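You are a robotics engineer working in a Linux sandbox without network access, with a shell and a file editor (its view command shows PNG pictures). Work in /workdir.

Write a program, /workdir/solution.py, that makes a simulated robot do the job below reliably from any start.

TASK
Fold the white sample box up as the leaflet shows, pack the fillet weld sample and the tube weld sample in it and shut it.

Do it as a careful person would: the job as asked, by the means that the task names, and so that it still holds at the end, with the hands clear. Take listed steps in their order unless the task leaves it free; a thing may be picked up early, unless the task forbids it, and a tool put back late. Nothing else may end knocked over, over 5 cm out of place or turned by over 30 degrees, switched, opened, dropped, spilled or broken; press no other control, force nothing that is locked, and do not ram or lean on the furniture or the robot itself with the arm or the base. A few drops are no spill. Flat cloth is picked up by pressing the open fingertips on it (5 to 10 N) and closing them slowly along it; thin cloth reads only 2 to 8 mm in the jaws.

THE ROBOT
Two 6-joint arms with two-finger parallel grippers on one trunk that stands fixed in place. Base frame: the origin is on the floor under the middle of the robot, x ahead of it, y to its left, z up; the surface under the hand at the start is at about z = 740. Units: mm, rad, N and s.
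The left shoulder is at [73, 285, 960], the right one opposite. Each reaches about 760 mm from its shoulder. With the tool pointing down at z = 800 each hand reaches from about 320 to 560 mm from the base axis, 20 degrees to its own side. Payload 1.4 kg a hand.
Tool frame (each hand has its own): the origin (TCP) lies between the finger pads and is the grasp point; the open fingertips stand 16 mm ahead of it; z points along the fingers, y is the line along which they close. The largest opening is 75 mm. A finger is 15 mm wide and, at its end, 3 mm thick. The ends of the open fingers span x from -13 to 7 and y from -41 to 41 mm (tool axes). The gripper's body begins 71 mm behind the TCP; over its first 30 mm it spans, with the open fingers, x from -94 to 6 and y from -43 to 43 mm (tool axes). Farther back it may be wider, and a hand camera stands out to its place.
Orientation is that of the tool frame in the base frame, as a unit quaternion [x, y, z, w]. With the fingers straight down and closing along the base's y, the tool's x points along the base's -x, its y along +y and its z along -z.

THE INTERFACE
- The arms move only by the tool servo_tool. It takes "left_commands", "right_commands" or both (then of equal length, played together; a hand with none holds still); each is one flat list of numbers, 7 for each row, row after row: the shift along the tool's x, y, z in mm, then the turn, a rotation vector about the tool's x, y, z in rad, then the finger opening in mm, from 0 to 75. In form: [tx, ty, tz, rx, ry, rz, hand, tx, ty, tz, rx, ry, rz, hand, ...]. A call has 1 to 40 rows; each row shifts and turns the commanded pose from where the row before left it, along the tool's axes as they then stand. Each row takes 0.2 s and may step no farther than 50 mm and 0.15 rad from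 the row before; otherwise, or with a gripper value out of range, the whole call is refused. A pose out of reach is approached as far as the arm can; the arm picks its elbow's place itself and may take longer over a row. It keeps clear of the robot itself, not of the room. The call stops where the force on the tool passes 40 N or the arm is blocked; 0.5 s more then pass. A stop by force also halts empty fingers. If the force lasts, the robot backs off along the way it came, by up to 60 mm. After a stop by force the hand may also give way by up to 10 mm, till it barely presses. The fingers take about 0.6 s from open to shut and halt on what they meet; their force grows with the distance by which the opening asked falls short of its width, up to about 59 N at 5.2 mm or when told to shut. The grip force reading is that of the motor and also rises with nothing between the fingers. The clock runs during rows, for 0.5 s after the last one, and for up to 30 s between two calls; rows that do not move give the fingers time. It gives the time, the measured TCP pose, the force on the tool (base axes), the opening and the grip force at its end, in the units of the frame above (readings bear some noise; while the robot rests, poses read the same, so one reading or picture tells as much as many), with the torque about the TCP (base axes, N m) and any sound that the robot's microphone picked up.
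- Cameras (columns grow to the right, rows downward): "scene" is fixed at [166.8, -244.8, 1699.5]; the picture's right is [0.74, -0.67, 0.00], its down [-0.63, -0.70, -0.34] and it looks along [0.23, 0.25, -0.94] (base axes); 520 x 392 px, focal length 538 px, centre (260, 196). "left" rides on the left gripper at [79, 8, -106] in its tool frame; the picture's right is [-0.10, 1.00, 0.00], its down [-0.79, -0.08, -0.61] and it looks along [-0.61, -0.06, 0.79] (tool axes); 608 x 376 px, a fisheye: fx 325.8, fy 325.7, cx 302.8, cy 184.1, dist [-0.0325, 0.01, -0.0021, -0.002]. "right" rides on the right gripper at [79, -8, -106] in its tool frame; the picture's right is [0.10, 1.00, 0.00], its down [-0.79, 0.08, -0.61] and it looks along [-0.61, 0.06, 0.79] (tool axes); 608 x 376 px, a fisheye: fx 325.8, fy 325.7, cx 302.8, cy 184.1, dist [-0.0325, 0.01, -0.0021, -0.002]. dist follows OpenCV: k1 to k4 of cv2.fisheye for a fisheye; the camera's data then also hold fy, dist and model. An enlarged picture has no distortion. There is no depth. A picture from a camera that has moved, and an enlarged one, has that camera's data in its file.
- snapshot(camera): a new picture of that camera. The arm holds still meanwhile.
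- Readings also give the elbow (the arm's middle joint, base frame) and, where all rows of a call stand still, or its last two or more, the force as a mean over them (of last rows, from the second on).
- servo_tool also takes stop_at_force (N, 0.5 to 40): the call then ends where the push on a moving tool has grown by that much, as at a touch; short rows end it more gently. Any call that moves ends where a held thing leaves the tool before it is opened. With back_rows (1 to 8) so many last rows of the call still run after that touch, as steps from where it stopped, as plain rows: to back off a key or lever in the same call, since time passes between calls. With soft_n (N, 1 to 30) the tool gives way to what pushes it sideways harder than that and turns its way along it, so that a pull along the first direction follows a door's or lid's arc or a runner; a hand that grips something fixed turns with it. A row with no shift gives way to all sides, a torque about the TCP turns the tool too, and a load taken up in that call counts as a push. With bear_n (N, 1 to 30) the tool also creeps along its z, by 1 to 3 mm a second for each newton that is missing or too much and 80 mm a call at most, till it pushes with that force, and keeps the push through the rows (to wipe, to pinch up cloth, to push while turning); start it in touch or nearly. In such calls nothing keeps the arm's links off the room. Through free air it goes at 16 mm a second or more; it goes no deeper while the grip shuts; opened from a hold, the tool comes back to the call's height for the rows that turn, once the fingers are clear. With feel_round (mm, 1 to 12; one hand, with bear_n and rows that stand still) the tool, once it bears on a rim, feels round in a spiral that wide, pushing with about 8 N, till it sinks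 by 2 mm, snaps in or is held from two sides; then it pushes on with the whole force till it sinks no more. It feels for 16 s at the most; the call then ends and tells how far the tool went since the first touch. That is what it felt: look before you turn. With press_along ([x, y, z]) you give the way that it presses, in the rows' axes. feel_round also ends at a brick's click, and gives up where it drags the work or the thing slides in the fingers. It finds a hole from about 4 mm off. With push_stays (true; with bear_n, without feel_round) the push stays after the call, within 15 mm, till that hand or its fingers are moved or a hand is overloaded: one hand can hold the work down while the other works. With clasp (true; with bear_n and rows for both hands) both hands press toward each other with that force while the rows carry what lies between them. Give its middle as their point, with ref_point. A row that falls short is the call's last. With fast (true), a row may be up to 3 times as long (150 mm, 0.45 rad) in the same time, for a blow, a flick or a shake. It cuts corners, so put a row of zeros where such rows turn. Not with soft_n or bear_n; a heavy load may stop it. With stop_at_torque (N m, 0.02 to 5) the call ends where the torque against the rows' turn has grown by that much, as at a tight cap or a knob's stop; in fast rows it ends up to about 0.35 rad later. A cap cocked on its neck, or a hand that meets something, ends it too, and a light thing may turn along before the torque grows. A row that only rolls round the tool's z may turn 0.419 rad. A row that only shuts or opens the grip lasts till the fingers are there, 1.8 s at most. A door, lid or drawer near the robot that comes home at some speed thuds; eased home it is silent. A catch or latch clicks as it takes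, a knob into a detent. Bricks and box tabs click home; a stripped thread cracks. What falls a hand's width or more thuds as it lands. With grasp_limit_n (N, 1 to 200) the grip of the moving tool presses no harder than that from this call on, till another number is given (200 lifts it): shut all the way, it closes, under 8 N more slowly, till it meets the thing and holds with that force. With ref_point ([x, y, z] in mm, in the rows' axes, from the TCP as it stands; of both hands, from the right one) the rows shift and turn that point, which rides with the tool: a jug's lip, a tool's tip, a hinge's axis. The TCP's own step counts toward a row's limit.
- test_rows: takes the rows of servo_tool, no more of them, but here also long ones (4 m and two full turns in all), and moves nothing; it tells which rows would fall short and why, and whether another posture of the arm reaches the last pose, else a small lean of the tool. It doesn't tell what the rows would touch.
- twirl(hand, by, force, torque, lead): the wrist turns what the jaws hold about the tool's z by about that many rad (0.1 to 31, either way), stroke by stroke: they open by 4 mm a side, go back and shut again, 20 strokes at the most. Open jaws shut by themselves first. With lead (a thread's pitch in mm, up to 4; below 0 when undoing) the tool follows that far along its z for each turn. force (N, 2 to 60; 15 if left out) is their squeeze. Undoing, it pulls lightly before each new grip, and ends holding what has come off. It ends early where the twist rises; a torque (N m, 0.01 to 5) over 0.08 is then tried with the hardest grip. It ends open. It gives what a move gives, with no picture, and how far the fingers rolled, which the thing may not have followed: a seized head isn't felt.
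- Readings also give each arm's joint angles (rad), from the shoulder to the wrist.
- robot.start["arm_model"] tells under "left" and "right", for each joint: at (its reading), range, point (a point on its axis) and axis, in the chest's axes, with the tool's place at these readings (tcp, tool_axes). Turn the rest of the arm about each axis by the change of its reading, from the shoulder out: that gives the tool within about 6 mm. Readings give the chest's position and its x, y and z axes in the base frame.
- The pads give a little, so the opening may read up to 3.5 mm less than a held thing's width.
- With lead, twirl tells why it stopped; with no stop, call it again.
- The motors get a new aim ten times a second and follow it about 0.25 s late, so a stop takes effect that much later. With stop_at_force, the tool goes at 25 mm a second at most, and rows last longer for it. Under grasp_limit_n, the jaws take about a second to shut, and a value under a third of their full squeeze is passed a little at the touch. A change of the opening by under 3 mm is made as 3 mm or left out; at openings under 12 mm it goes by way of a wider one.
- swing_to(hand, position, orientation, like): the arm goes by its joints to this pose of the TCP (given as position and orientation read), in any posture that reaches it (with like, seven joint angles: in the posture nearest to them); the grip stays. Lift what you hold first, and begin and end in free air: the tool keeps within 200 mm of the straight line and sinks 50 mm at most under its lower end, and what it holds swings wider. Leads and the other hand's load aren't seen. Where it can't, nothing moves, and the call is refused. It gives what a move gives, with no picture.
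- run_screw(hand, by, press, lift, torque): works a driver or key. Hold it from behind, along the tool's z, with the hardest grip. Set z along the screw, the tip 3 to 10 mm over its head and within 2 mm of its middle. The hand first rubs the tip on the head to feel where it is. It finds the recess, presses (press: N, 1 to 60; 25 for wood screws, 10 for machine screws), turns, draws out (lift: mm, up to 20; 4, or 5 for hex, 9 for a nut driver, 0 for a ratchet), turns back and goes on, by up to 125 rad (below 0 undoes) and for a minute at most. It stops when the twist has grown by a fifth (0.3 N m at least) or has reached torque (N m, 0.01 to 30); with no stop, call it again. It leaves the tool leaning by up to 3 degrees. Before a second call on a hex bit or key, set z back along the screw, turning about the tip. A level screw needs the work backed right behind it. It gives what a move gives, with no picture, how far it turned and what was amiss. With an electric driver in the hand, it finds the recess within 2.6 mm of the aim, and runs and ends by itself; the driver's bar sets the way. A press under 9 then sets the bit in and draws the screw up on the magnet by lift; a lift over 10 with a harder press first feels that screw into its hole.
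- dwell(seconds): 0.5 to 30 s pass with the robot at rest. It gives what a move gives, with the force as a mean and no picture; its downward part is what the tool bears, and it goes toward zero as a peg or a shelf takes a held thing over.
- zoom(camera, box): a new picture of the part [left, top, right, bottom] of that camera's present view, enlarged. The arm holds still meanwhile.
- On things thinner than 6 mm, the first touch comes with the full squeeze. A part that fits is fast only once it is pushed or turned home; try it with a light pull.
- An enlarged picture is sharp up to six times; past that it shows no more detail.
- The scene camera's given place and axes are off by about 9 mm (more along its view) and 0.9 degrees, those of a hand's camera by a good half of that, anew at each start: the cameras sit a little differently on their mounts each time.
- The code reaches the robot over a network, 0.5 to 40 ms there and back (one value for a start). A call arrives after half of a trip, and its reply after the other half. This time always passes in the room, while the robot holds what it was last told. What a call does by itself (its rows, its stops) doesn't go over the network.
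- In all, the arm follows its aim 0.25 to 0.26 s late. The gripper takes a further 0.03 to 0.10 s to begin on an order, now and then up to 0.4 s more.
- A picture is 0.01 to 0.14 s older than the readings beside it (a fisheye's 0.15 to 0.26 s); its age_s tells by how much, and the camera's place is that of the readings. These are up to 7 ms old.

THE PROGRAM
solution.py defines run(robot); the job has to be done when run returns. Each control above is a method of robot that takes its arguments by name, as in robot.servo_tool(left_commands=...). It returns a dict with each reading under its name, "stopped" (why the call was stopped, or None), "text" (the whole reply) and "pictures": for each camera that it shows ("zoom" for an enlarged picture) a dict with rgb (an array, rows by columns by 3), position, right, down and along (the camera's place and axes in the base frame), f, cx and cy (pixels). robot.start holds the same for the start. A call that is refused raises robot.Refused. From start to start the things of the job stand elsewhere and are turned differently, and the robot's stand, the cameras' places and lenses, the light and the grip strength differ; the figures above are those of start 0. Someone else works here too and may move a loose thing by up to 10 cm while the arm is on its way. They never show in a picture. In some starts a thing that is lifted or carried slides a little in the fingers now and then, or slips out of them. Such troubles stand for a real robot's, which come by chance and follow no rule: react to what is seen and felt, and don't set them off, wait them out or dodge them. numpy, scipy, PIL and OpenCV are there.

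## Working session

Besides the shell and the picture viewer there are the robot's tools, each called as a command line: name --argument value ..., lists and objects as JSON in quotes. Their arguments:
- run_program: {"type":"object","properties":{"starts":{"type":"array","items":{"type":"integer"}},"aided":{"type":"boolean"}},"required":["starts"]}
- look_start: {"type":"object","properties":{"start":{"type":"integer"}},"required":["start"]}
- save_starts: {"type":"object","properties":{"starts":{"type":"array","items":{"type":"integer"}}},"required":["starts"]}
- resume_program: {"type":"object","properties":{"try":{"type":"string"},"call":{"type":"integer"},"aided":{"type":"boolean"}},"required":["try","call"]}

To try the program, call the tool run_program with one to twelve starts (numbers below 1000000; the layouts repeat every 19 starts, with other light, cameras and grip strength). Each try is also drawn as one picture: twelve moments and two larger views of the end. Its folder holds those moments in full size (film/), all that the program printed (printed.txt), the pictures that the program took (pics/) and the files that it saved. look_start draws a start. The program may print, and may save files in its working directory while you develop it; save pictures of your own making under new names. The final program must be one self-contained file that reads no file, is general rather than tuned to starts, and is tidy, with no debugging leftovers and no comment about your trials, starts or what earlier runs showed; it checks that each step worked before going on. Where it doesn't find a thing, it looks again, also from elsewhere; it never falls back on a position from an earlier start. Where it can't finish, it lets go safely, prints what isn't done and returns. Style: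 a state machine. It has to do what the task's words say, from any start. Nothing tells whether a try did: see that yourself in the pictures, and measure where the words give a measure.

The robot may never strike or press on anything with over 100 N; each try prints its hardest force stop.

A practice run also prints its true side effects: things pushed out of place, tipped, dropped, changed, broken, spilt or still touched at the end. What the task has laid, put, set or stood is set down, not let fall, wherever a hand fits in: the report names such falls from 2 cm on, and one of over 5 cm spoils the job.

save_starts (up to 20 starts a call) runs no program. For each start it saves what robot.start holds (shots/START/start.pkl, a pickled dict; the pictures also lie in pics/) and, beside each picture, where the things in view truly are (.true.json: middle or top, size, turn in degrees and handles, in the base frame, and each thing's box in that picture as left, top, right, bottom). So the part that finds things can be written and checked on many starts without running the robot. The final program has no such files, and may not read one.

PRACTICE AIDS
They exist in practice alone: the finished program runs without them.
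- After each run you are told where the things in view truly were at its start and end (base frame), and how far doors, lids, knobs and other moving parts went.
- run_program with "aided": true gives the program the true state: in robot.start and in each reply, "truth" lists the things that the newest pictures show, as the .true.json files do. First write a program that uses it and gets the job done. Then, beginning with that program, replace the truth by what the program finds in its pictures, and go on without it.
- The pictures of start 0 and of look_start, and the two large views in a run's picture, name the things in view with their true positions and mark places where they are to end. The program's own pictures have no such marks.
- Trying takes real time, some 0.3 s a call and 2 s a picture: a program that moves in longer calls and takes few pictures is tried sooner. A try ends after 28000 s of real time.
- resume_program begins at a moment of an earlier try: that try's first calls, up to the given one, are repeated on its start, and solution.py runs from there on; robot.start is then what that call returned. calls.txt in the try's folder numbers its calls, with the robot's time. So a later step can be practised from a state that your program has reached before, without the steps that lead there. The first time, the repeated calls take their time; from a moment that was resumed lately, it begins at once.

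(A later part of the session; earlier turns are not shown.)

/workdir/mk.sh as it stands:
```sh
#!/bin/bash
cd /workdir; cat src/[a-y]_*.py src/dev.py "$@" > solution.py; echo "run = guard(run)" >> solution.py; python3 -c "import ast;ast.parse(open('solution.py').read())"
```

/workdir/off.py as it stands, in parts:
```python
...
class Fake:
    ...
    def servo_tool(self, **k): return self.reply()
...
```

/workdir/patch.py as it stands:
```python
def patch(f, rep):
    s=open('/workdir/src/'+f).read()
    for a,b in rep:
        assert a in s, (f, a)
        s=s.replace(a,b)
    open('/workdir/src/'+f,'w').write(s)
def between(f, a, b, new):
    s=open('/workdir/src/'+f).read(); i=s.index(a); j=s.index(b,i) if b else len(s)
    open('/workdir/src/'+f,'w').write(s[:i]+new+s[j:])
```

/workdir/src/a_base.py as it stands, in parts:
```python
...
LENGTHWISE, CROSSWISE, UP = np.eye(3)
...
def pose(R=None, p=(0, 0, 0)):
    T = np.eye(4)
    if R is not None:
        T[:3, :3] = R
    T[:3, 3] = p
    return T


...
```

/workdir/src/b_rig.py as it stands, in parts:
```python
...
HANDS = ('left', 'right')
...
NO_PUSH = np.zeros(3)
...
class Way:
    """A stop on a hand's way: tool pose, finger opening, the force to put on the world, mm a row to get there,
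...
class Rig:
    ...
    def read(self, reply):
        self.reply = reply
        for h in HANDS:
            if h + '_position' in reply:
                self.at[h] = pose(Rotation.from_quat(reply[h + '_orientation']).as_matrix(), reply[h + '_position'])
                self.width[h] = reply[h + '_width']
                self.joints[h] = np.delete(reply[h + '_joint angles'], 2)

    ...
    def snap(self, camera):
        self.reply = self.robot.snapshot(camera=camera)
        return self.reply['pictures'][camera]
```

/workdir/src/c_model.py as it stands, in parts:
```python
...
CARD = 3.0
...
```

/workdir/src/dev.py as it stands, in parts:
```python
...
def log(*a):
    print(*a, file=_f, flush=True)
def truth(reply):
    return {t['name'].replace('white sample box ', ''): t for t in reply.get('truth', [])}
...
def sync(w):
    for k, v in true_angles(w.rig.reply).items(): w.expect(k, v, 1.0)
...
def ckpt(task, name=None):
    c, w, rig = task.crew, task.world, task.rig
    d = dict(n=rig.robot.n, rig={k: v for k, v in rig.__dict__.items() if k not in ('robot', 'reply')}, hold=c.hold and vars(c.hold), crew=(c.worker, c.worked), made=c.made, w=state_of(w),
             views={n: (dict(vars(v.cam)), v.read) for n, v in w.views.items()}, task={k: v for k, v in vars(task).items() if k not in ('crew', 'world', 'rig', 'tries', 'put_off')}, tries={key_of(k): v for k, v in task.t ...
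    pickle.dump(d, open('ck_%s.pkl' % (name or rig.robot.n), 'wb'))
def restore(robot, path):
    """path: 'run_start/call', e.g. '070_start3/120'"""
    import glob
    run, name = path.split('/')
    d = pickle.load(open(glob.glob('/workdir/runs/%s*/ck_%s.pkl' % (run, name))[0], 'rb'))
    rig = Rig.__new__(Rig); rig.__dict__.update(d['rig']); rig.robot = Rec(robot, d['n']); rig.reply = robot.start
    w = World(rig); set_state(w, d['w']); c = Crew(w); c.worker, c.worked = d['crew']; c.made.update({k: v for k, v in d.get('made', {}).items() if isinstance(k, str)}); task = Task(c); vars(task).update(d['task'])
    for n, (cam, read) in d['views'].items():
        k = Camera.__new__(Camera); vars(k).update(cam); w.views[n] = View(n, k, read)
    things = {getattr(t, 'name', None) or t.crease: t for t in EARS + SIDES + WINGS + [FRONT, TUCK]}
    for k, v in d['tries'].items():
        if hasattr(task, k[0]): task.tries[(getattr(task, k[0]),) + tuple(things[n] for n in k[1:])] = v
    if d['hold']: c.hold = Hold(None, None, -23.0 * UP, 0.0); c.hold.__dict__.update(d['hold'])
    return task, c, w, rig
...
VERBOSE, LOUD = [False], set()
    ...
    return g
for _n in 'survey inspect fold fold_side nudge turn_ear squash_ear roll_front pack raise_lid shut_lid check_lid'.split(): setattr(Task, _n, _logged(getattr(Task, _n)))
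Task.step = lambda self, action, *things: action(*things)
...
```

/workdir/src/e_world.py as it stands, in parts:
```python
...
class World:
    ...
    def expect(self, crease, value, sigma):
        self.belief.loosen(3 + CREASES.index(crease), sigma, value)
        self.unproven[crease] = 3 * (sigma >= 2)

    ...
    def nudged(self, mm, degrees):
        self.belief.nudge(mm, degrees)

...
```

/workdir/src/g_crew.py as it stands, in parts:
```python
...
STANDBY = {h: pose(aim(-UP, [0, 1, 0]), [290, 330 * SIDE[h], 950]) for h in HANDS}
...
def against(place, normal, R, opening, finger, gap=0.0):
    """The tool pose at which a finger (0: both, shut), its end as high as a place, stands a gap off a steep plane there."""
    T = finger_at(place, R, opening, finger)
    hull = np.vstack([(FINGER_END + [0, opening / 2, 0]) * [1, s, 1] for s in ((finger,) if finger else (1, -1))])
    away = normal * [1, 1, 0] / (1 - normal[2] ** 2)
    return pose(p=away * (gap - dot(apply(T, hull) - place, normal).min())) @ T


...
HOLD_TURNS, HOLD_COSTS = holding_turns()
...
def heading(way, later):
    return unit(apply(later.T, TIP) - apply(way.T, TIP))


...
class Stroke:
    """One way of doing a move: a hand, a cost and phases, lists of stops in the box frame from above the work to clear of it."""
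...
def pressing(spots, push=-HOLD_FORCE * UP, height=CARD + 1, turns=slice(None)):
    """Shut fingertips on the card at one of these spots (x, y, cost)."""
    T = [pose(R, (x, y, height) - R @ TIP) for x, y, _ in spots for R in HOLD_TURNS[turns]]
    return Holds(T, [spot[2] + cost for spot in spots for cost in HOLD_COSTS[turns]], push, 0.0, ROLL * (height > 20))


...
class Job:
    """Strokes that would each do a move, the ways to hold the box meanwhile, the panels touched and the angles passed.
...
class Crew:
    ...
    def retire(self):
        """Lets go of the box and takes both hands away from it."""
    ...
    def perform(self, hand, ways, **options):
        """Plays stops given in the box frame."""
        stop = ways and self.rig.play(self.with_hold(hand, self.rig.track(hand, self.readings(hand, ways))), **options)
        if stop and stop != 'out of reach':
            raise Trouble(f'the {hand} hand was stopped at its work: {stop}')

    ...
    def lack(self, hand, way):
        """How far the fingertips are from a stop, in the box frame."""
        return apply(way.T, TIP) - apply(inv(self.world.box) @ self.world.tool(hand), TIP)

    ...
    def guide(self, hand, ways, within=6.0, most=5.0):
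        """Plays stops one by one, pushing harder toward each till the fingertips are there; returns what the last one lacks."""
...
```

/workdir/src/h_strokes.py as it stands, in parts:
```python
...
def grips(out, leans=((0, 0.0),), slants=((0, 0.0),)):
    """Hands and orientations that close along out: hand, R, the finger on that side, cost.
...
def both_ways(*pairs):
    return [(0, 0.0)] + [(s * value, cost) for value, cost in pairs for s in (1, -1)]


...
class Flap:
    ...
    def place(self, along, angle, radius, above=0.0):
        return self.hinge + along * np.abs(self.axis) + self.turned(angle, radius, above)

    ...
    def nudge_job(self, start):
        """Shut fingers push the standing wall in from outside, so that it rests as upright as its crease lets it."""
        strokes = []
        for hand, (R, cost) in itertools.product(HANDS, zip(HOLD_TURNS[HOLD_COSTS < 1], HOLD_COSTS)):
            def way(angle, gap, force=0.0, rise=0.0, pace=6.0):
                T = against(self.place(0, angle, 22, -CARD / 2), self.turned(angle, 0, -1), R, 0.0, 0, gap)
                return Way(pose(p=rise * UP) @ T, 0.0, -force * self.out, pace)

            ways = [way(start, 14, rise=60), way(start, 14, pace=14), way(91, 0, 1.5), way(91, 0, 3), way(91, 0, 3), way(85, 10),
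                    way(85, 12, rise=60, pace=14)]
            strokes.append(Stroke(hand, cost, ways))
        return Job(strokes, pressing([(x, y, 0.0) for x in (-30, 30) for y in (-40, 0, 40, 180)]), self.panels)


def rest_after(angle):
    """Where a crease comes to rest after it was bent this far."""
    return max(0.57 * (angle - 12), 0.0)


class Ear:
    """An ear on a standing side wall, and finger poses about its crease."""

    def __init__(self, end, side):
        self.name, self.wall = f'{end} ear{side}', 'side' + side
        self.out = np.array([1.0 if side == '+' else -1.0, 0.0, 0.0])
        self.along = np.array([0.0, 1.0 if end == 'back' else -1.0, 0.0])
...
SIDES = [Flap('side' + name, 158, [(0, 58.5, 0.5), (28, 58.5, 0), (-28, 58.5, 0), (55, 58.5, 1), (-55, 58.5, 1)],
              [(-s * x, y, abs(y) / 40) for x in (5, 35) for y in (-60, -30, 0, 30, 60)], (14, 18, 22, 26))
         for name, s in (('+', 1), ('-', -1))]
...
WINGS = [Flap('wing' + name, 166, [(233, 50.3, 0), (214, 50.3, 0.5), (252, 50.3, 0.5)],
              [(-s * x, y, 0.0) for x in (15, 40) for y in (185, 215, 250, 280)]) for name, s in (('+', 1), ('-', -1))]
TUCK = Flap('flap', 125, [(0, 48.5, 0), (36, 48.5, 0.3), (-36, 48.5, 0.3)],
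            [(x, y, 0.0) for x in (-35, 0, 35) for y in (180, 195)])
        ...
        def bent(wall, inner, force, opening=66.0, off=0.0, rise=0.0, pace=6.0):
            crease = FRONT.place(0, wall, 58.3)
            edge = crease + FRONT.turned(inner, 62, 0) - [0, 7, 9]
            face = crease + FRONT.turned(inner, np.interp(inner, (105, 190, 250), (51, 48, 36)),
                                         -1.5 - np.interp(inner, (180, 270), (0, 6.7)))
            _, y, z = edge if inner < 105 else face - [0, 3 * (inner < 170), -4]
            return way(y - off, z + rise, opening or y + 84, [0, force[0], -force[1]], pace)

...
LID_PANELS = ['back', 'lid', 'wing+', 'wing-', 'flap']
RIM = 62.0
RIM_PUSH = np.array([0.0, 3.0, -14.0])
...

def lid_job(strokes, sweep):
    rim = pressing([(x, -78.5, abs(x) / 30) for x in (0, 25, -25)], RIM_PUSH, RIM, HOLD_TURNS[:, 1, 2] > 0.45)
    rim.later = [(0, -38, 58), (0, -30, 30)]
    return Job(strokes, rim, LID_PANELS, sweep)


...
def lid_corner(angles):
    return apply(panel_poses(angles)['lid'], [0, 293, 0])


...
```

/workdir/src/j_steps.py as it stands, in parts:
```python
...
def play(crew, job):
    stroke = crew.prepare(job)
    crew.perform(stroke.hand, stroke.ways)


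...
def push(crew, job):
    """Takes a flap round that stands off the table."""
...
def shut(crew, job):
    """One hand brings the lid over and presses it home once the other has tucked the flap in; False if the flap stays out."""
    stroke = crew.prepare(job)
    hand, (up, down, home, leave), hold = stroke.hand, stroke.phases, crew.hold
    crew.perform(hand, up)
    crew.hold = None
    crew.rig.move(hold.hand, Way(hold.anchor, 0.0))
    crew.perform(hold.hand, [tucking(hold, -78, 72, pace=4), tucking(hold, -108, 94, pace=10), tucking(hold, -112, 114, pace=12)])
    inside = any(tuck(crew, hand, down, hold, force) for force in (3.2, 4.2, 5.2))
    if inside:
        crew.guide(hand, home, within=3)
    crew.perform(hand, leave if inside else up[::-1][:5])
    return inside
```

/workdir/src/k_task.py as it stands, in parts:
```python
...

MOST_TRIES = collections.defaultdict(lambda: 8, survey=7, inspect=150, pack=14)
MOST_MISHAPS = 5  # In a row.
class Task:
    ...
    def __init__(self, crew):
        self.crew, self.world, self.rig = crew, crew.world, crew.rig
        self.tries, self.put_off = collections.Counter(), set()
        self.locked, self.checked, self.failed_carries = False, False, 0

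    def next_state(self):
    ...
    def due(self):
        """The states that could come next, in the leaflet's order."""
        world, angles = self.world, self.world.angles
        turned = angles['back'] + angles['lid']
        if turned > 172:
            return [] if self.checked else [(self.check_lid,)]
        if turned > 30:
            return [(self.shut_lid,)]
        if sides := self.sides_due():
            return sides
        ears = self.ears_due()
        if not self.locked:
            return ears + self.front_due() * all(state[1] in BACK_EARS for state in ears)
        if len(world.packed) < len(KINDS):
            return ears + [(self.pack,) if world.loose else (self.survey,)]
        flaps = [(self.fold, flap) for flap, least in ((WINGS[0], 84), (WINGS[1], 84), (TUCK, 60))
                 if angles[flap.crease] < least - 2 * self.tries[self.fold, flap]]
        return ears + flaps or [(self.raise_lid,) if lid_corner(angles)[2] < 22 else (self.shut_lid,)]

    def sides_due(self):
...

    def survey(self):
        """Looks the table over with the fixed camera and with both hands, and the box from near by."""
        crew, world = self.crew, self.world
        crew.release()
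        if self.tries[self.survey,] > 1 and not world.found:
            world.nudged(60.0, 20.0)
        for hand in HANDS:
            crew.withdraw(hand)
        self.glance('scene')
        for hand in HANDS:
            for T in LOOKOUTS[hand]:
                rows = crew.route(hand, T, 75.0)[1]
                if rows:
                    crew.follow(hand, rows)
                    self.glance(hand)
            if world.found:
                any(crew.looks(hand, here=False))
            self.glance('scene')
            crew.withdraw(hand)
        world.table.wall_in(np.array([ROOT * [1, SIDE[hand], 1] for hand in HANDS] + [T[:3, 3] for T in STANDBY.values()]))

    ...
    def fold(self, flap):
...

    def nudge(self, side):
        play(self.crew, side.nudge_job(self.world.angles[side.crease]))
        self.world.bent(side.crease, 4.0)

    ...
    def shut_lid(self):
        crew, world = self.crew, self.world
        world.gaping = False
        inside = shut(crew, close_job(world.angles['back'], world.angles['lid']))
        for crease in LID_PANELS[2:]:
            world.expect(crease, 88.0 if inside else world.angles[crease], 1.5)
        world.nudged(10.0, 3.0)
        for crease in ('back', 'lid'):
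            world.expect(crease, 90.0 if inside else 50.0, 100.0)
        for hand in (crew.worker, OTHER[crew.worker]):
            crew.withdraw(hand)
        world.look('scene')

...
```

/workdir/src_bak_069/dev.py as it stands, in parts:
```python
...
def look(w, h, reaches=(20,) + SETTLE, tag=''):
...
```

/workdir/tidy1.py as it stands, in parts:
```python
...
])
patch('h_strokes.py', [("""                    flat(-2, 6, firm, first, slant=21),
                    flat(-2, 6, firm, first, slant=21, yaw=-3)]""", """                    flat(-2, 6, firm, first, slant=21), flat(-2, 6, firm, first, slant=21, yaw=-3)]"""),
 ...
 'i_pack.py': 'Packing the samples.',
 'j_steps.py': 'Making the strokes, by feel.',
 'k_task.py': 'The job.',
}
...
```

```bash
cd /workdir && cat > p128.py <<'EOF'
from patch import *
patch('h_strokes.py', [("""        return Job(strokes, pressing([(x, y, 0.0) for x in (-30, 30) for y in (-40, 0, 40, 180)]), self.panels)
""", """        return Job(strokes, pressing([(x, y, 0.0) for x in (-30, 30) for y in (-40, 0, 40, 180)]), self.panels)

    def spread_job(self):
        \"\"\"Shut fingers push the wall out from inside as far as its front ear lets it go, which makes room for the lid's wing.\"\"\"
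        strokes = []
        for (hand, R, _, cost), along in itertools.product(grips(-self.out, ((22, 0.0), (32, 0.5)), both_ways((20, 0.5))), (0, 25)):
            def way(gap, force=0.0, rise=0.0, pace=6.0):
                T = against(self.place(along, 90, 46, CARD / 2), -self.out, R, 0.0, 0, gap)
                return Way(pose(p=rise * UP) @ T, 0.0, force * self.out, pace)

            ways = [way(14, rise=60), way(14, pace=14), way(0, 2), way(0, 4), way(0, 4), way(10), way(12, rise=60, pace=14)]
            strokes.append(Stroke(hand, cost, ways))
        return Job(strokes, on_rim(), self.panels)
"""),
("""def lid_job(strokes, sweep):
    rim = pressing([(x, -78.5, abs(x) / 30) for x in (0, 25, -25)], RIM_PUSH, RIM, HOLD_TURNS[:, 1, 2] > 0.45)
    rim.later""", """def on_rim():
    return pressing([(x, -78.5, abs(x) / 30) for x in (0, 25, -25)], RIM_PUSH, RIM, HOLD_TURNS[:, 1, 2] > 0.45)


def lid_job(strokes, sweep):
    rim = on_rim()
    rim.later""")])
patch('j_steps.py', [("""    crew.perform(hand, up)
    crew.hold = None
""", """    crew.perform(hand, up)
    ahead = heading(*up[-2:])
    if crew.lack(hand, up[-1]) @ ahead > 6 and crew.guide(hand, up[-1:], most=2) @ ahead > 6:  # A wing sits on its side wall.
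        crew.perform(hand, up[::-1][:5])
        return False
    crew.hold = None
"""), ('has tucked the flap in; False if the flap stays out.', 'has tucked the flap in; False if the lid stays open.')])
patch('k_task.py', [("survey=7, inspect=150, pack=14)", "survey=7, inspect=150, fold=12, pack=14)"),
("""        self.locked, self.checked, self.failed_carries = False, False, 0
""", """        self.locked, self.checked, self.failed_carries, self.in_the_way = False, False, 0, []
"""),
("""            return [(self.shut_lid,)]
        if sides""", """            return [(self.spread, side) for side in self.in_the_way] + [(self.shut_lid,)]
        if sides"""),
("""        flaps = [(self.fold, flap) for flap, least in ((WINGS[0], 84), (WINGS[1], 84), (TUCK, 60))
                 if angles[flap.crease] < least - 2 * self.tries[self.fold, flap]]
        return ears + flaps or [(self.raise_lid,) if lid_corner(angles)[2] < 22 else (self.shut_lid,)]
""", """        return ears + self.flaps_due() or [(self.raise_lid,) if lid_corner(angles)[2] < 22 else (self.shut_lid,)]
"""),
("""    def survey(self):
""", """    def flaps_due(self):
        \"\"\"A wing passes its side wall by little more than a millimetre, so it has to stand square.\"\"\"
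        angles, states = self.world.angles, []
        for wing in WINGS:
            if angles[wing.crease] < 75:
                states.append((self.fold, wing))
            elif angles[wing.crease] < 89.2 - 0.8 * self.tries[self.square, wing]:
                states.append((self.square, wing))
        return states + [(self.fold, TUCK)] * (angles['flap'] < 60 - 2 * self.tries[self.fold, TUCK])

    def survey(self):
"""),
("""    def nudge(self, side):
""", """    def square(self, wing):
        self.fold(wing)

    def spread(self, side):
        self.in_the_way.remove(side)
        play(self.crew, side.spread_job())
        self.world.bent(side.crease, 1.0)

    def nudge(self, side):
"""),
("""        for crease in LID_PANELS[2:]:
            world.expect(crease, 88.0 if inside""", """        self.in_the_way = [] if inside else list(SIDES)
        for crease in LID_PANELS[2:]:
            world.expect(crease, 88.0 if inside"""),
])
patch('dev.py', [("fold_side nudge turn_ear", "fold_side square spread nudge turn_ear")])
EOF
python3 p128.py; grep -n "task={k" src/dev.py | cut -c1-80
python3 - <<'EOF'
import sys; sys.path.insert(0,'/workdir')
from patch import *
patch('dev.py', [("if k not in ('crew', 'world', 'rig', 'tries', 'put_off')}", "if k not in ('crew', 'world', 'rig', 'tries', 'put_off', 'in_the_way')}")])
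EOF
cat > exp22.py <<'EOF'
def run(robot):
    task, c, w, rig = restore(robot, '126_start71/759')
    for h in HANDS:
        r = rig.robot.swing_to(hand=h, position=[float(v) for v in STANDBY[h][:3, 3]], orientation=[float(v) for v in Rotation.from_matrix(STANDBY[h][:3, :3]).as_quat()])
    rig.read(r); rig.robot.n = 780
    for h in HANDS:
        rig.goal[h], rig.cmd[h], rig.lead[h], rig.trim[h], rig.push[h], rig.opening[h] = STANDBY[h].copy(), STANDBY[h].copy(), np.zeros(6), np.zeros(6), NO_PUSH, float(rig.width[h])
    c.hold = None; c.made.clear()
    rig.snap('scene'); log(angles(rig.reply, True))
    b = truth(rig.reply)['white sample box']; w.belief.x[:3] = *b['centre'][:2], math.radians(b['yaw']); sync(w); w.nudged(4, 2)
    w.look('scene')
    LOUD.add('shut_lid'); LOUD.add('spread')
    why = task.run(); c.retire()
    log('END', why, angles(rig.reply, True))
EOF
./mk.sh exp22.py
```

```text
98:             views={n: (dict(vars(v.cam)), v.read) for n, v in w.views.items(
```

resume_program --try "runs/125_start71" --call 776 --aided true

```text
start 71: the program ran to its end; ended at 2086 s after 323 calls; force stops 0; side effects: none; picture: runs/129_start71/film.png
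truly, at the start (base frame, mm): white sample box middle [320.0, 123.0, 741.0], turned 47.0 degrees; fillet weld sample middle [470.0, -144.0, 749.0], turned 115.0 degrees; white sample box inside top [319.0, 124.0, 743.0], turned 47.0 degrees; tube weld sample middle [522.0, -62.0, 751.0], turned 93.0 degrees; white sample box back wall middle [239.0, 198.0, 741.0], turned to -0.0 degrees (shut 90.0, open 0.0); white sample box left side middle [249.0, 45.0, 741.0], turned to -0.0 degrees (shut 90.0, open 0.0); white sample box right side middle [392.0, 200.0, 741.0], turned to -0.0 degrees (shut 90.0, open 0.0); white sample box front wall middle [402.0, 48.0, 741.0], turned to -0.0 degrees (shut 90.0, open 0.0); white sample box left back ear middle [170.0, 119.0, 741.0], turned to 0.0 degrees (shut 90.0, open 0.0); white sample box right back ear middle [313.0, 273.0, 741.0], turned to 0.0 degrees (shut 90.0, open 0.0); white sample box wall top middle [425.0, 26.0, 741.0], turned to -0.0 degrees (shut 90.0, open 0.0); white sample box left front ear middle [328.0, -28.0, 741.0], turned to -0.0 degrees (shut 90.0, open 0.0); white sample box right front ear middle [471.0, 127.0, 741.0], turned to -0.0 degrees (shut 90.0, open 0.0); white sample box inner wall middle [449.0, 4.0, 741.0], turned to -0.0 degrees (shut 90.0, open 0.0); white sample box lid middle [162.0, 270.0, 741.0], turned to 0.0 degrees (shut 90.0, open 0.0); white sample box left lid wing middle [95.0, 203.0, 741.0], turned to 0.0 degrees (shut 90.0, open 0.0)
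truly, at the end (base frame, mm): white sample box middle [425.0, -18.0, 741.0], turned 30.0 degrees; fillet weld sample middle [384.0, -27.0, 752.0], turned 120.0 degrees; white sample box inside top [424.0, -17.0, 743.0], turned 30.0 degrees; tube weld sample middle [445.0, 8.0, 754.0], turned 121.0 degrees; white sample box lid flap middle [324.0, 158.0, 919.0], turned to 73.4 degrees (shut 90.0, open 0.0); white sample box right lid wing middle [409.0, 154.0, 854.0], turned to 90.0 degrees (shut 90.0, open 0.0); white sample box lid middle [339.0, 132.0, 838.0], turned to 18.2 degrees (shut 90.0, open 0.0); leaflet middle [454.0, 464.0, 873.0], turned -56.0 degrees; white sample box left lid wing middle [276.0, 79.0, 853.0], turned to 68.0 degrees (shut 90.0, open 0.0); white sample box left front ear middle [424.0, -109.0, 771.0], turned to 89.6 degrees (shut 90.0, open 0.0); white sample box back wall middle [373.0, 73.0, 759.0], turned to 35.9 degrees (shut 90.0, open 0.0); white sample box wall top middle [464.0, -86.0, 800.0], turned to 84.7 degrees (shut 90.0, open 0.0); white sample box left side middle [359.0, -56.0, 771.0], turned to 89.9 degrees (shut 90.0, open 0.0); white sample box right back ear middle [428.0, 72.0, 771.0], turned to 93.0 degrees (shut 90.0, open 0.0); white sample box front wall middle [466.0, -89.0, 771.0], turned to 89.5 degrees (shut 90.0, open 0.0); white sample box inner wall middle [463.0, -83.0, 771.0], turned to 94.6 degrees (shut 90.0, open 0.0)
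truly, parts that move: white sample box back wall turns from 90 (shut) to 0 (open) degrees: -0 at the start, -0 to 91.1 on the way, 35.9 at the end; white sample box left side turns from 90 (shut) to 0 (open) degrees: -0 at the start, -0 to 91.3 on the way, 89.9 at the end; white sample box right side turns from 90 (shut) to 0 (open) degrees: -0 at the start, -0 to 90.8 on the way, 89 at the end; white sample box front wall turns from 90 (shut) to 0 (open) degrees: -0 at the start, -0 to 90.5 on the way, 89.5 at the end; white sample box left back ear turns from 90 (shut) to 0 (open) degrees: 0 at the start, 0 to 111.8 on the way, 93.7 at the end; white sample box right back ear turns from 90 (shut) to 0 (open) degrees: 0 at the start, 0 to 109.6 on the way, 93 at the end; white sample box wall top turns from 90 (shut) to 0 (open) degrees: -0 at the start, -0 to 84.7 on the way, 84.7 at the end; white sample box left front ear turns from 90 (shut) to 0 (open) degrees: -0 at the start, -0 to 90.8 on the way, 89.6 at the end
```

```bash
cd /workdir && cut -c1-170 runs/129_start71/log.txt
```

```text
S+=91 S-=91 be+=93 be-=94 F=90 T=84 I=95 B=44 L=19 w-=81 fl=73 box=511,-165,741,15,0
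  look 782 s 0.91/92 err [-6  2  0] 
STATE 782 t1469 cpu0 shut_lid
 SHUNT [375.   0.  15.]
  look 785 r 0.88/158 err [-6  2  0] 
  look 790 r 0.87/158 err [-6 -1  0] 
  -> w+=90 box=384,-3,741,14,0
  look 793 r 0.96/98 err [-6 -2  0] 
  look 798 l 0.67/127 err [-8 -2  0] 
 job 799 l z[ 2 -6 -8] x[-10  -1  -2] hold [  0 -78] z[ 0  5 -8] 
   . l tip [ -0.9  12.8 144. ] w 0 miss [  1  -6 -16] felt [  3 -11 -12] | S-=89 be+=99 be-=100 F=90 B=91 L=38 w-=78 box=384,-4,743,14,1
   . l tip [ -0.9  12.8 143.8] w 0 miss [  1  -6 -16] felt [  3 -12 -12] | be+=102 be-=102
   . l tip [ -0.8  13.1 143.5] w 0 miss [  0  -6 -16] felt [  3 -12 -14] | be+=105 be-=105
   . l tip [ -0.6  12.2 143.8] w 0 miss [  0  -5 -16] felt [  3 -13 -14] | be+=107 be-=107
   . l tip [  0.3 118.4 187.5] w 0 miss [ 0  6 -5] felt [-1  2  3] | be+=93 be-=94 B=64 L=24 box=384,-4,741,14,0
  look 809 s 0.93/43 err [-6 -1  0] w-+3 B? L? 
  look 810 l 0.89/156 err [-6  1 -1] B-3 L+4 
  = fe-=90 F=90 B=44 L=19 | est S+=91 S-=90 be+=93 be-=94 fe+=90 fe-=90 F=89 T=84 I=95 B=41 L=22 w+=90 w-=80 fl=72
STATE 810 t1522 cpu9 spread side+
  look 814 r 0.59/172 err [-7  2 -1] B-3 L+4 
  look 819 l 0.92/89 err [-6  0  0] B-3 L+4 
 job 820 l z[ 5 -3 -8] x[ 2  9 -3] hold [  0 -78] z[ 0  5 -8] 
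   . l tip [ 58.3   0.  108.8] w 0 miss [ 1  0 -1] felt [ 1 -1 -1] | S+=89 fe+=90 F=90
STATE 821 t1547 cpu10 spread side-
  look 824 l 0.91/101 err [-6  2  0] B-3 L+4 
 job 825 l z[-5 -3 -8] x[-2  9 -3] hold [  0 -78] z[ 0  5 -8] 
   . l tip [-59.1   0.4 107.3] w 0 miss [0 0 0] felt [ 0  0 -1] | 
STATE 826 t1555 cpu10 shut_lid
  look 829 l FAIL err [-5  2  0] B+3 L+7 fl+8 
  look 832 l 0.68/202 err [-5 -1  0] L+8 
 job 835 l z[ 5 -6 -6] x[-9 -3 -3] hold [  0 -78] z[ 0  5 -8] 
   . l tip [ -0.7  -9.4 157.7] w 0 miss [  1  15 -30] felt [  5  -9 -10] | be-=97 B=91 L=38 fl=65 box=384,-5,757,14,11
   . l tip [ -0.7  -9.6 157.8] w 0 miss [  1  15 -30] felt [ 5 -8 -9] | be-=99
   . l tip [  0.8  -9.1 157. ] w 0 miss [ -1  15 -30] felt [  6  -8 -13] | be-=101 box=385,-5,757,14,11
   . l tip [  0.3  -9.3 156.9] w 0 miss [  0  15 -30] felt [  5  -7 -12] | be-=103
   . l tip [  1.2 119.1 188.2] w 0 miss [-1  5 -5] felt [-2  3  2] | be-=94 B=64 L=24 box=385,-4,741,13,0
  look 845 s 0.93/43 err [-6  0  1] fl+8 B? L? 
  look 846 l 0.81/138 err [-6  1  0] L+5 fl+7 
  = F=90 B=44 L=19 | est 
STATE 846 t1589 cpu16 spread side+
  look 850 r 0.62/162 err [-7  6  0] L+3 fl+7 
  look 855 l 0.92/95 err [-6  2  1] L+4 
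 job 856 l z[ 4 -3 -9] x[ 1  9 -3] hold [  0 -78] z[ 0  5 -8] 
   . l tip [ 59.9  -2.8 106.6] w 0 miss [-1  3  1] felt [ 1  0 -1] | F=90
STATE 857 t1611 cpu17 spread side-
  look 860 l 0.95/98 err [-5  0  1] L+3 
 job 861 l z[-4 -3 -9] x[-1  9 -3] hold [  0 -78] z[ 0  5 -8] 
   . l tip [-57.9  -0.4 106.5] w 0 miss [-1  0  1] felt [ 0  0 -1] | 
STATE 862 t1618 cpu17 shut_lid
  look 865 l 0.57/140 err [-8  4  1] fl+5 
 job 866 l z[ 5 -5 -7] x[-9 -3 -4] hold [  0 -78] z[ 0  5 -8] 
   . l tip [ -0.8  12.3 141.6] w 0 miss [  0  -5 -14] felt [  8 -15 -16] | be+=97 be-=98 B=91 L=39 w-=78 box=385,-4,743,13,1
   . l tip [ -0.7  12.4 141.4] w 0 miss [  0  -5 -14] felt [  8 -15 -16] | be+=102 be-=102
   . l tip [ -0.9  12.9 140.7] w 0 miss [  1  -5 -13] felt [  8 -15 -17] | be+=106 be-=106 box=385,-4,742,13,1
   . l tip [ -0.7  12.9 140.5] w 0 miss [  0  -5 -13] felt [  8 -16 -17] | be+=109 be-=109 box=386,-4,742,13,1
   . l tip [  1.6 118.5 190. ] w 0 miss [-1  6 -7] felt [-1  1  1] | be+=93 be-=94 B=63 L=24 box=386,-4,741,13,0
  look 876 s 0.92/44 err [-7  0  1] fl+5 B? L? 
  look 877 l 0.87/152 err [-7  2  0] L+4 fl+4 
  = F=90 B=44 L=19 | est fl=69
STATE 877 t1643 cpu22 spread side+
  look 881 r 0.62/161 err [-6  5  0] L+4 fl+5 
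  look 886 l 0.95/91 err [-6  2  0] L+4 
 job 887 l z[ 5 -3 -8] x[ 2  9 -3] hold [  0 -78] z[ 0  5 -8] 
   . l tip [ 59.6  -0.1 107.3] w 0 miss [-1  0  0] felt [0 0 0] | F=90
STATE 888 t1666 cpu24 spread side-
  look 891 l 0.95/102 err [-5  0  0] L+4 
 job 892 l z[-5 -3 -8] x[-2  9 -3] hold [  0 -78] z[ 0  5 -8] 
   . l tip [-57.9  -1.5 107.6] w 0 miss [-1  2  0] felt [ 0  0 -1] | 
STATE 893 t1674 cpu24 shut_lid
 SHUNT [350.  35.  15.]
  look 901 l 0.93/107 err [-6 -1  0] L+4 
  look 906 l 0.93/107 err [-7 -1  0] L+4 
  -> F=90 box=362,31,741,14,0
 SHUNT [325.   0.  15.]
  look 909 l 0.76/214 err [-7 -1  0] L+3 
  look 914 l 0.74/211 err [-8 -3  0] L+3 fl+5 
  -> box=341,9,741,15,0
  look 919 r 0.94/101 err [-8 -2  0] L+4 fl+5 
  look 924 l 0.83/94 err [-7 -2  0] L+4 fl+5 
 job 925 l z[ 0 -6 -8] x[-10   0   0] hold [  0 -78] z[ 0  5 -8] 
   . l tip [  0.3  14.6 141.9] w 0 miss [ -1  -7 -14] felt [  0 -10 -10] | be+=96 be-=97 F=90 B=91 L=39 box=341,9,742,15,0
   . l tip [  0.3  14.4 141.8] w 0 miss [ -1  -7 -14] felt [  0 -10 -10] | be+=100 be-=100 box=341,8,742,15,0
   . l tip [  0.4  14.7 141.2] w 0 miss [ -1  -7 -14] felt [  0 -11 -12] | be+=104 be-=104
   . l tip [  0.4  14.3 141.5] w 0 miss [ -1  -7 -14] felt [  0 -12 -12] | be+=107 be-=107
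   . l tip [  2.1 121.6 187.4] w 0 miss [-2  3 -5] felt [ 0 -1 -1] | be+=93 be-=94 B=63 L=24 box=341,8,741,15,0
  look 935 s 0.91/44 err [-6  0  0] fl+5 B? L? 
  look 936 l 0.91/112 err [-6  1  0] B-3 L+4 fl+4 
  = F=90 B=44 L=19 | est 
STATE 936 t1755 cpu37 spread side+
  look 940 r 0.96/98 err [-7 -1  0] L+4 fl+3 
  look 945 l 0.89/147 err [-7  0  0] B-3 L+4 
 job 946 l z[ 4  0 -9] x[ 0 10  0] hold [-25 -78] z[ 3  5 -8] 
   . l tip [ 64.4  26.1 106.9] w 0 miss [-4 -1  1] felt [-1  0  2] | box=341,9,741,15,0
STATE 947 t1777 cpu37 spread side-
  look 953 r 0.71/144 err [-7 -1  0] L+4 fl+3 
  look 958 l 0.91/154 err [-7 -1  0] L+4 
 job 959 l z[-4  0 -9] x[ 0 10  0] hold [  0 -78] z[ 0  7 -7] 
   . l tip [-58.1  23.8 106.4] w 0 miss [-2  1  1] felt [ 0  0 -1] | F=90
STATE 960 t1802 cpu39 shut_lid
 SHUNT [400.  35.  15.]
  look 968 l 0.95/106 err [-7 -1  0] L+4 
  look 973 l 0.93/108 err [-4 -1  0] L+4 
  -> S-=91 F=90 box=402,33,741,15,0
 SHUNT [427.6  31.6  22.8]
  look 976 l 0.94/106 err [-4 -1  0] L+4 
  look 981 l 0.94/107 err [-5 -2  0] L+4 
  -> box=427,30,741,23,0
  look 986 r 0.94/101 err [-6  0  0] L+4 fl+3 
  look 991 l 0.68/129 err [-6  1  0] L+3 fl+3 
 job 992 l z[ 2 -6 -8] x[-10  -1  -2] hold [-25 -78] z[ 0  5 -8] 
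   . l tip [ -0.1  13.9 142.6] w 0 miss [  0  -7 -15] felt [  3 -11 -12] | be+=97 be-=98 F=90 B=91 L=38 w-=77 box=427,30,742,23,1
   . l tip [ -0.2  13.6 142.1] w 0 miss [  0  -6 -15] felt [  3 -11 -12] | be+=104 be-=106 w-=73 box=427,30,742,23,0
   . l tip [ -0.3  13.3 140.7] w 0 miss [  0  -6 -13] felt [  3 -12 -14] | S-=89 be+=110 be-=112 w-=69
   . l tip [ -0.3  13.  140.4] w 0 miss [  0  -6 -13] felt [  3 -13 -14] | w-=67
   . l tip [  3.4 119.  187.8] w 0 miss [-3  5 -5] felt [0 0 0] | be+=93 be-=94 B=63 L=24 box=427,30,741,22,0
  look 1002 s 0.88/43 err [-7  1  0] w-+11 fl+3 B? L? 
  look 1003 l 0.70/144 err [-7  1  0] w-+11 fl+3 
  = F=90 B=45 L=19 box=427,29,741,22,0 | est B=44
STATE 1003 t1885 cpu52 spread side+
  look 1007 r 0.92/103 err [-8  2  0] w-+11 fl+3 
  look 1012 l 0.92/109 err [-8  1  0] w-+11 
 job 1013 l z[ 5  0 -8] x[ 0 10  0] hold [ 25 -78] z[ 4  6 -7] 
   . l tip [ 61.9  25.1 105.6] w 0 miss [-2  0  2] felt [0 0 1] | 
STATE 1014 t1913 cpu57 spread side-
  look 1017 l 0.95/99 err [-7  0  0] w-+11 
 job 1018 l z[-4 -3 -9] x[-1  9 -3] hold [ 25 -78] z[ 4  6 -7] 
   . l tip [-58.2  -1.5 107.4] w 0 miss [-1  1  0] felt [ 0  0 -1] | fe-=90
STATE 1019 t1920 cpu57 shut_lid
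  look 1022 l 0.65/117 err [-9  1 -1] w-+11 
 job 1023 l z[ 2 -7 -7] x[-10  -2  -2] hold [ 25 -78] z[ 4  6 -7] 
   . l tip [  1.    6.4 143.8] w 0 miss [ -1   1 -16] felt [  3 -11  -9] | be-=98 F=90 B=91 L=40 box=427,29,746,22,3
   . l tip [  1.1   6.  143.4] w 0 miss [ -1   1 -16] felt [  3 -11 -10] | be-=103 w-=65
   . l tip [  0.7   5.7 141.6] w 0 miss [ -1   1 -14] felt [  3 -10 -11] | be-=108 w-=63 box=427,29,745,22,3
   . l tip [  0.6   5.9 140.2] w 0 miss [ -1   1 -13] felt [  2  -9 -10] | be-=110 L=41 w-=61 box=427,29,745,22,2
   . l tip [  2.3 119.9 187.9] w 0 miss [-2  5 -5] felt [0 1 1] | B=62 L=25 w-=68 box=427,29,741,22,0
  look 1033 s 0.89/43 err [-6  1  0] w-+11 B? L? 
  look 1034 l 0.70/144 err [-6  1  0] w-+11 
  = be-=94 fe-=90 F=90 B=45 L=20 box=426,28,741,21,0 | est 
STATE 1034 t1948 cpu61 spread side+
  look 1038 r 0.92/101 err [-8  3  0] w-+11 
  look 1043 l 0.91/147 err [-7  1  0] 
 job 1044 l z[ 4  0 -9] x[ 0 10  0] hold [ 25 -78] z[ 4  6 -7] 
   . l tip [ 58.9  25.5 105.9] w 0 miss [1 0 2] felt [0 0 0] | box=427,29,741,21,0
STATE 1045 t1970 cpu62 spread side-
  look 1048 l 0.96/107 err [-7  0  0] w-+11 
 job 1049 l z[-5 -3 -8] x[-2  9 -3] hold [ 25 -78] z[ 4  6 -7] 
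   . l tip [-56.7  -1.6 106.3] w 0 miss [-2  2  1] felt [ 0  0 -2] | 
STATE 1050 t1980 cpu65 shut_lid
  look 1053 l FAIL err [-7  0  0] L+8 w-+11 fl+3 
  look 1056 l 0.91/219 err [-6 -1  0] L-4 w-+11 
 SHUNT [375.8   7.9  29.3]
  look 1064 l 0.93/107 err [-6 -1  0] B-4 L-8 w-+11 
  look 1069 l 0.95/106 err [-6 -2  0] B-4 L-8 w-+11 
  -> B=36 L=18 box=391,13,741,29,0
  look 1074 r 0.90/100 err [-6 -1  0] L-8 fl-7 
 SHUNT [415.   -8.2  29.4]
  look 1082 l 0.76/108 err [-11  10   0] B-4 L-8 w-+11 
  look 1087 l 0.93/110 err [-5  1  0] B-5 L-8 w-+11 
  -> S-=90 box=425,-18,741,30,0
  look 1092 r 0.75/147 err [-5  4  0] B-5 L-8 fl-7 
 TROUBLE 1094 the arms have no room at the back
END shut lid failed (the arms have no room at the back) S-=90 be+=93 fe-=90 F=90 T=85 I=95 B=36 L=18 w+=90 w-=68 fl=73
```

```bash
cd /workdir && python3 - <<'EOF'
from patch import *
patch('j_steps.py', [("""    ahead = heading(*up[-2:])
    if crew.lack(hand, up[-1]) @ ahead > 6 and crew.guide(hand, up[-1:], most=2) @ ahead > 6:  # A wing sits on its side wall.
""", """    if crew.lack(hand, up[-1]) @ heading(*up[-2:]) > 11:  # A wing sits on its side wall.
""")])
EOF
cat > exp22.py <<'EOF'
SQUARE = False
def run(robot):
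    task, c, w, rig = restore(robot, '126_start71/759')
    rig.read(robot.start)
    for h in HANDS:
        up = rig.at[h][:3, :3].T @ UP * 12
        rig.robot.servo_tool(**{h + '_commands': [float(v) for v in (*up, 0, 0, 0, 0)] * 11})
    for h in HANDS:
        r = rig.robot.swing_to(hand=h, position=[float(v) for v in STANDBY[h][:3, 3]], orientation=[float(v) for v in Rotation.from_matrix(STANDBY[h][:3, :3]).as_quat()])
    rig.read(r); rig.robot.n = 780
    for h in HANDS:
        rig.goal[h], rig.cmd[h], rig.lead[h], rig.trim[h], rig.push[h], rig.opening[h] = STANDBY[h].copy(), STANDBY[h].copy(), np.zeros(6), np.zeros(6), NO_PUSH, float(rig.width[h])
    c.hold = None; c.made.clear()
    rig.snap('scene'); log(angles(rig.reply, True))
    b = truth(rig.reply)['white sample box']; w.belief.x[:3] = *b['centre'][:2], math.radians(b['yaw']); sync(w); w.nudged(4, 2)
    w.look('scene')
    if not SQUARE:
        for wing in WINGS: task.tries[task.square, wing] = 7
    MOST_TRIES['shut_lid'] = 3
    LOUD.add('shut_lid'); LOUD.add('spread')
    why = task.run(); c.retire()
    log('END', why, angles(rig.reply, True))
EOF
./mk.sh exp22.py
```

```text
(no output)
```

resume_program --try "runs/125_start71" --call 733 --aided true

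```text
start 71: the program ran to its end; ended at 1396 s after 6 calls; force stops 0; side effects: none; picture: runs/130_start71/film.png
truly, at the start (base frame, mm): white sample box middle [320.0, 123.0, 741.0], turned 47.0 degrees; fillet weld sample middle [470.0, -144.0, 749.0], turned 115.0 degrees; white sample box inside top [319.0, 124.0, 743.0], turned 47.0 degrees; tube weld sample middle [522.0, -62.0, 751.0], turned 93.0 degrees; white sample box back wall middle [239.0, 198.0, 741.0], turned to -0.0 degrees (shut 90.0, open 0.0); white sample box left side middle [249.0, 45.0, 741.0], turned to -0.0 degrees (shut 90.0, open 0.0); white sample box right side middle [392.0, 200.0, 741.0], turned to -0.0 degrees (shut 90.0, open 0.0); white sample box front wall middle [402.0, 48.0, 741.0], turned to -0.0 degrees (shut 90.0, open 0.0); white sample box left back ear middle [170.0, 119.0, 741.0], turned to 0.0 degrees (shut 90.0, open 0.0); white sample box right back ear middle [313.0, 273.0, 741.0], turned to 0.0 degrees (shut 90.0, open 0.0); white sample box wall top middle [425.0, 26.0, 741.0], turned to -0.0 degrees (shut 90.0, open 0.0); white sample box left front ear middle [328.0, -28.0, 741.0], turned to -0.0 degrees (shut 90.0, open 0.0); white sample box right front ear middle [471.0, 127.0, 741.0], turned to -0.0 degrees (shut 90.0, open 0.0); white sample box inner wall middle [449.0, 4.0, 741.0], turned to -0.0 degrees (shut 90.0, open 0.0); white sample box lid middle [162.0, 270.0, 741.0], turned to 0.0 degrees (shut 90.0, open 0.0); white sample box left lid wing middle [95.0, 203.0, 741.0], turned to 0.0 degrees (shut 90.0, open 0.0)
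truly, at the end (base frame, mm): white sample box middle [459.0, -77.0, 741.0], turned 13.0 degrees; fillet weld sample middle [419.0, -78.0, 752.0], turned 104.0 degrees; white sample box inside top [459.0, -75.0, 743.0], turned 13.0 degrees; tube weld sample middle [486.0, -61.0, 754.0], turned 104.0 degrees; white sample box lid flap middle [390.0, 212.0, 795.0], turned to 67.2 degrees (shut 90.0, open 0.0); leaflet middle [454.0, 464.0, 873.0], turned -56.0 degrees; white sample box left lid wing middle [338.0, 115.0, 784.0], turned to 86.9 degrees (shut 90.0, open 0.0); white sample box wall top middle [478.0, -153.0, 800.0], turned to 84.5 degrees (shut 90.0, open 0.0); white sample box lid middle [409.0, 132.0, 761.0], turned to -1.7 degrees (shut 90.0, open 0.0); white sample box left side middle [385.0, -95.0, 771.0], turned to 90.7 degrees (shut 90.0, open 0.0); white sample box right lid wing middle [479.0, 149.0, 784.0], turned to 90.2 degrees (shut 90.0, open 0.0); white sample box front wall middle [478.0, -156.0, 771.0], turned to 89.6 degrees (shut 90.0, open 0.0); white sample box inner wall middle [477.0, -149.0, 771.0], turned to 94.7 degrees (shut 90.0, open 0.0); white sample box right front ear middle [523.0, -142.0, 770.0], turned to 89.6 degrees (shut 90.0, open 0.0); white sample box left back ear middle [396.0, -13.0, 770.0], turned to 93.6 degrees (shut 90.0, open 0.0); white sample box back wall middle [434.0, 31.0, 746.0], turned to 9.3 degrees (shut 90.0, open 0.0)
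truly, parts that move: white sample box back wall turns from 90 (shut) to 0 (open) degrees: -0 at the start, -0 to 9.3 on the way, 9.3 at the end; white sample box left side turns from 90 (shut) to 0 (open) degrees: -0 at the start, -0 to 90.7 on the way, 90.7 at the end; white sample box right side turns from 90 (shut) to 0 (open) degrees: -0 at the start, -0 to 90.8 on the way, 90.8 at the end; white sample box front wall turns from 90 (shut) to 0 (open) degrees: -0 at the start, -0 to 89.6 on the way, 89.6 at the end; white sample box left back ear turns from 90 (shut) to 0 (open) degrees: 0 at the start, 0 to 93.6 on the way, 93.6 at the end; white sample box right back ear turns from 90 (shut) to 0 (open) degrees: 0 at the start, 0 to 92.9 on the way, 92.9 at the end; white sample box wall top turns from 90 (shut) to 0 (open) degrees: -0 at the start, -0 to 84.5 on the way, 84.5 at the end; white sample box left front ear turns from 90 (shut) to 0 (open) degrees: -0 at the start, -0 to -0 on the way, -0 at the end
```

```bash
cd /workdir && grep -v '  look' runs/130_start71/log.txt | cut -c1-170; sed -i 's/^SQUARE = False/SQUARE = True/' exp22.py; ./mk.sh exp22.py
```

```text
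S-=91 be-=94 fe+=90 F=90 T=84 I=95 B=9 L=-2 w+=90 w-=87 fl=67 box=459,-77,741,13,0
task.run(); c.retire()
  File "solution.py", line 2822, in run
    while state := self.next_state():
                   ~~~~~~~~~~~~~~~^^
  File "solution.py", line 2594, in next_state
    due = self.due()
  File "solution.py", line 2612, in due
    return ears + self.flaps_due() or [(self.raise_lid,) if lid_corner(angles)[2] < 22 else (self.shut_lid,)]
                  ~~~~~~~~~~~~~~^^
  File "solution.py", line 2646, in flaps_due
    return states + [(self.fold, TUCK)] * (angles['flap'] < 60 - 2 * self.tries[self.fold, TUCK])
                    ~~~~~~~~~~~~~~~~~~~~^~~~~~~~~~~~~~~~~~~~~~~~~~~~~~~~~~~~~~~~~~~~~~~~~~~~~~~~~
TypeError: can't multiply sequence by non-int of type 'numpy.bool'
```

resume_program --try "runs/125_start71" --call 733 --aided true

```text
start 71: the program ran to its end; ended at 1396 s after 6 calls; force stops 0; side effects: none; picture: runs/131_start71/film.png
truly, at the start (base frame, mm): white sample box middle [320.0, 123.0, 741.0], turned 47.0 degrees; fillet weld sample middle [470.0, -144.0, 749.0], turned 115.0 degrees; white sample box inside top [319.0, 124.0, 743.0], turned 47.0 degrees; tube weld sample middle [522.0, -62.0, 751.0], turned 93.0 degrees; white sample box back wall middle [239.0, 198.0, 741.0], turned to -0.0 degrees (shut 90.0, open 0.0); white sample box left side middle [249.0, 45.0, 741.0], turned to -0.0 degrees (shut 90.0, open 0.0); white sample box right side middle [392.0, 200.0, 741.0], turned to -0.0 degrees (shut 90.0, open 0.0); white sample box front wall middle [402.0, 48.0, 741.0], turned to -0.0 degrees (shut 90.0, open 0.0); white sample box left back ear middle [170.0, 119.0, 741.0], turned to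 0.0 degrees (shut 90.0, open 0.0); white sample box right back ear middle [313.0, 273.0, 741.0], turned to 0.0 degrees (shut 90.0, open 0.0); white sample box wall top middle [425.0, 26.0, 741.0], turned to -0.0 degrees (shut 90.0, open 0.0); white sample box left front ear middle [328.0, -28.0, 741.0], turned to -0.0 degrees (shut 90.0, open 0.0); white sample box right front ear middle [471.0, 127.0, 741.0], turned to -0.0 degrees (shut 90.0, open 0.0); white sample box inner wall middle [449.0, 4.0, 741.0], turned to -0.0 degrees (shut 90.0, open 0.0); white sample box lid middle [162.0, 270.0, 741.0], turned to 0.0 degrees (shut 90.0, open 0.0); white sample box left lid wing middle [95.0, 203.0, 741.0], turned to 0.0 degrees (shut 90.0, open 0.0)
truly, at the end (base frame, mm): white sample box middle [459.0, -77.0, 741.0], turned 13.0 degrees; fillet weld sample middle [419.0, -78.0, 752.0], turned 104.0 degrees; white sample box inside top [459.0, -75.0, 743.0], turned 13.0 degrees; tube weld sample middle [486.0, -61.0, 754.0], turned 104.0 degrees; white sample box lid flap middle [390.0, 212.0, 795.0], turned to 67.2 degrees (shut 90.0, open 0.0); leaflet middle [454.0, 464.0, 873.0], turned -56.0 degrees; white sample box left lid wing middle [338.0, 115.0, 784.0], turned to 86.9 degrees (shut 90.0, open 0.0); white sample box wall top middle [478.0, -153.0, 800.0], turned to 84.5 degrees (shut 90.0, open 0.0); white sample box lid middle [409.0, 132.0, 761.0], turned to -1.7 degrees (shut 90.0, open 0.0); white sample box left side middle [385.0, -95.0, 771.0], turned to 90.7 degrees (shut 90.0, open 0.0); white sample box right lid wing middle [479.0, 149.0, 784.0], turned to 90.2 degrees (shut 90.0, open 0.0); white sample box front wall middle [478.0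, -156.0, 771.0], turned to 89.6 degrees (shut 90.0, open 0.0); white sample box inner wall middle [477.0, -149.0, 771.0], turned to 94.7 degrees (shut 90.0, open 0.0); white sample box right front ear middle [523.0, -142.0, 770.0], turned to 89.6 degrees (shut 90.0, open 0.0); white sample box left back ear middle [396.0, -13.0, 770.0], turned to 93.6 degrees (shut 90.0, open 0.0); white sample box back wall middle [434.0, 31.0, 746.0], turned to 9.3 degrees (shut 90.0, open 0.0)
truly, parts that move: white sample box back wall turns from 90 (shut) to 0 (open) degrees: -0 at the start, -0 to 9.3 on the way, 9.3 at the end; white sample box left side turns from 90 (shut) to 0 (open) degrees: -0 at the start, -0 to 90.7 on the way, 90.7 at the end; white sample box right side turns from 90 (shut) to 0 (open) degrees: -0 at the start, -0 to 90.8 on the way, 90.8 at the end; white sample box front wall turns from 90 (shut) to 0 (open) degrees: -0 at the start, -0 to 89.6 on the way, 89.6 at the end; white sample box left back ear turns from 90 (shut) to 0 (open) degrees: 0 at the start, 0 to 93.6 on the way, 93.6 at the end; white sample box right back ear turns from 90 (shut) to 0 (open) degrees: 0 at the start, 0 to 92.9 on the way, 92.9 at the end; white sample box wall top turns from 90 (shut) to 0 (open) degrees: -0 at the start, -0 to 84.5 on the way, 84.5 at the end; white sample box left front ear turns from 90 (shut) to 0 (open) degrees: -0 at the start, -0 to -0 on the way, -0 at the end
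```

```bash
cd /workdir && grep -v '  look\|   \. \|   & ' runs/131_start71/log.txt | cut -c1-170
```

```text
S-=91 be-=94 fe+=90 F=90 T=84 I=95 B=9 L=-2 w+=90 w-=87 fl=67 box=459,-77,741,13,0
task.run(); c.retire()
  File "solution.py", line 2822, in run
    while state := self.next_state():
                   ~~~~~~~~~~~~~~~^^
  File "solution.py", line 2594, in next_state
    due = self.due()
  File "solution.py", line 2612, in due
    return ears + self.flaps_due() or [(self.raise_lid,) if lid_corner(angles)[2] < 22 else (self.shut_lid,)]
                  ~~~~~~~~~~~~~~^^
  File "solution.py", line 2646, in flaps_due
    return states + [(self.fold, TUCK)] * (angles['flap'] < 60 - 2 * self.tries[self.fold, TUCK])
                    ~~~~~~~~~~~~~~~~~~~~^~~~~~~~~~~~~~~~~~~~~~~~~~~~~~~~~~~~~~~~~~~~~~~~~~~~~~~~~
TypeError: can't multiply sequence by non-int of type 'numpy.bool'
```

```bash
cd /workdir && python3 - <<'EOF'
from patch import *
patch('k_task.py', [("""        return states + [(self.fold, TUCK)] * (angles['flap'] < 60 - 2 * self.tries[self.fold, TUCK])
""", """        if angles[TUCK.crease] < 60 - 2 * self.tries[self.fold, TUCK]:
            states.append((self.fold, TUCK))
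        return states
""")])
EOF
grep -n '\] \* (\|\* bool\|) \* (' src/[a-y]_*.py | grep '\[.*\] \*\|due()' | cut -c1-170; sed -i 's/^SQUARE = True/SQUARE = False/' exp22.py; ./mk.sh exp22.py
```

```text
src/c_model.py:78:        return self.centre + self.f * P[..., :2] * (t * (1 + s * (k[0] + s * (k[1] + s * (k[2] + s * k[3])))) / r)[..., None]
src/d_fit.py:70:            hidden[crossing] |= depth_inside(BOUNDS[k], e[:2] + s[:, None] * (p[crossing, :2] - e[:2])) > -1.5
src/d_fit.py:198:        drop = (self.sign[:, None] * (pale[:, :-3] - pale[:, 3:])
src/e_world.py:146:        way = home + np.linspace(0, 1, 6)[:, None, None] * (places - home)
src/f_plan.py:27:                           knuckle - WRIST_BALLS[:, :1] * ahead + WRIST_BALLS[:, 2:3] * (knuckle - wrist) / WRIST,
src/f_plan.py:28:                           wrist + FOREARM_STOPS[:, None] * (elbow - wrist),
src/f_plan.py:29:                           elbow + UPPER_ARM_STOPS[:, None] * (shoulder - elbow)], -2)
src/g_crew.py:92:        yield [pairs[0][0]] * (k % 2) + [middle] + [pairs[0][1]] * (k // 2 % 2)
src/g_crew.py:376:                          np.maximum(opening, self.rig.opening[hand] * (np.arange(len(path)) < 5)), NO_PUSH)
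src/h_strokes.py:187:                push = force * T[:3, 2] * (1 if angle < 90 else np.abs(self.along))
```

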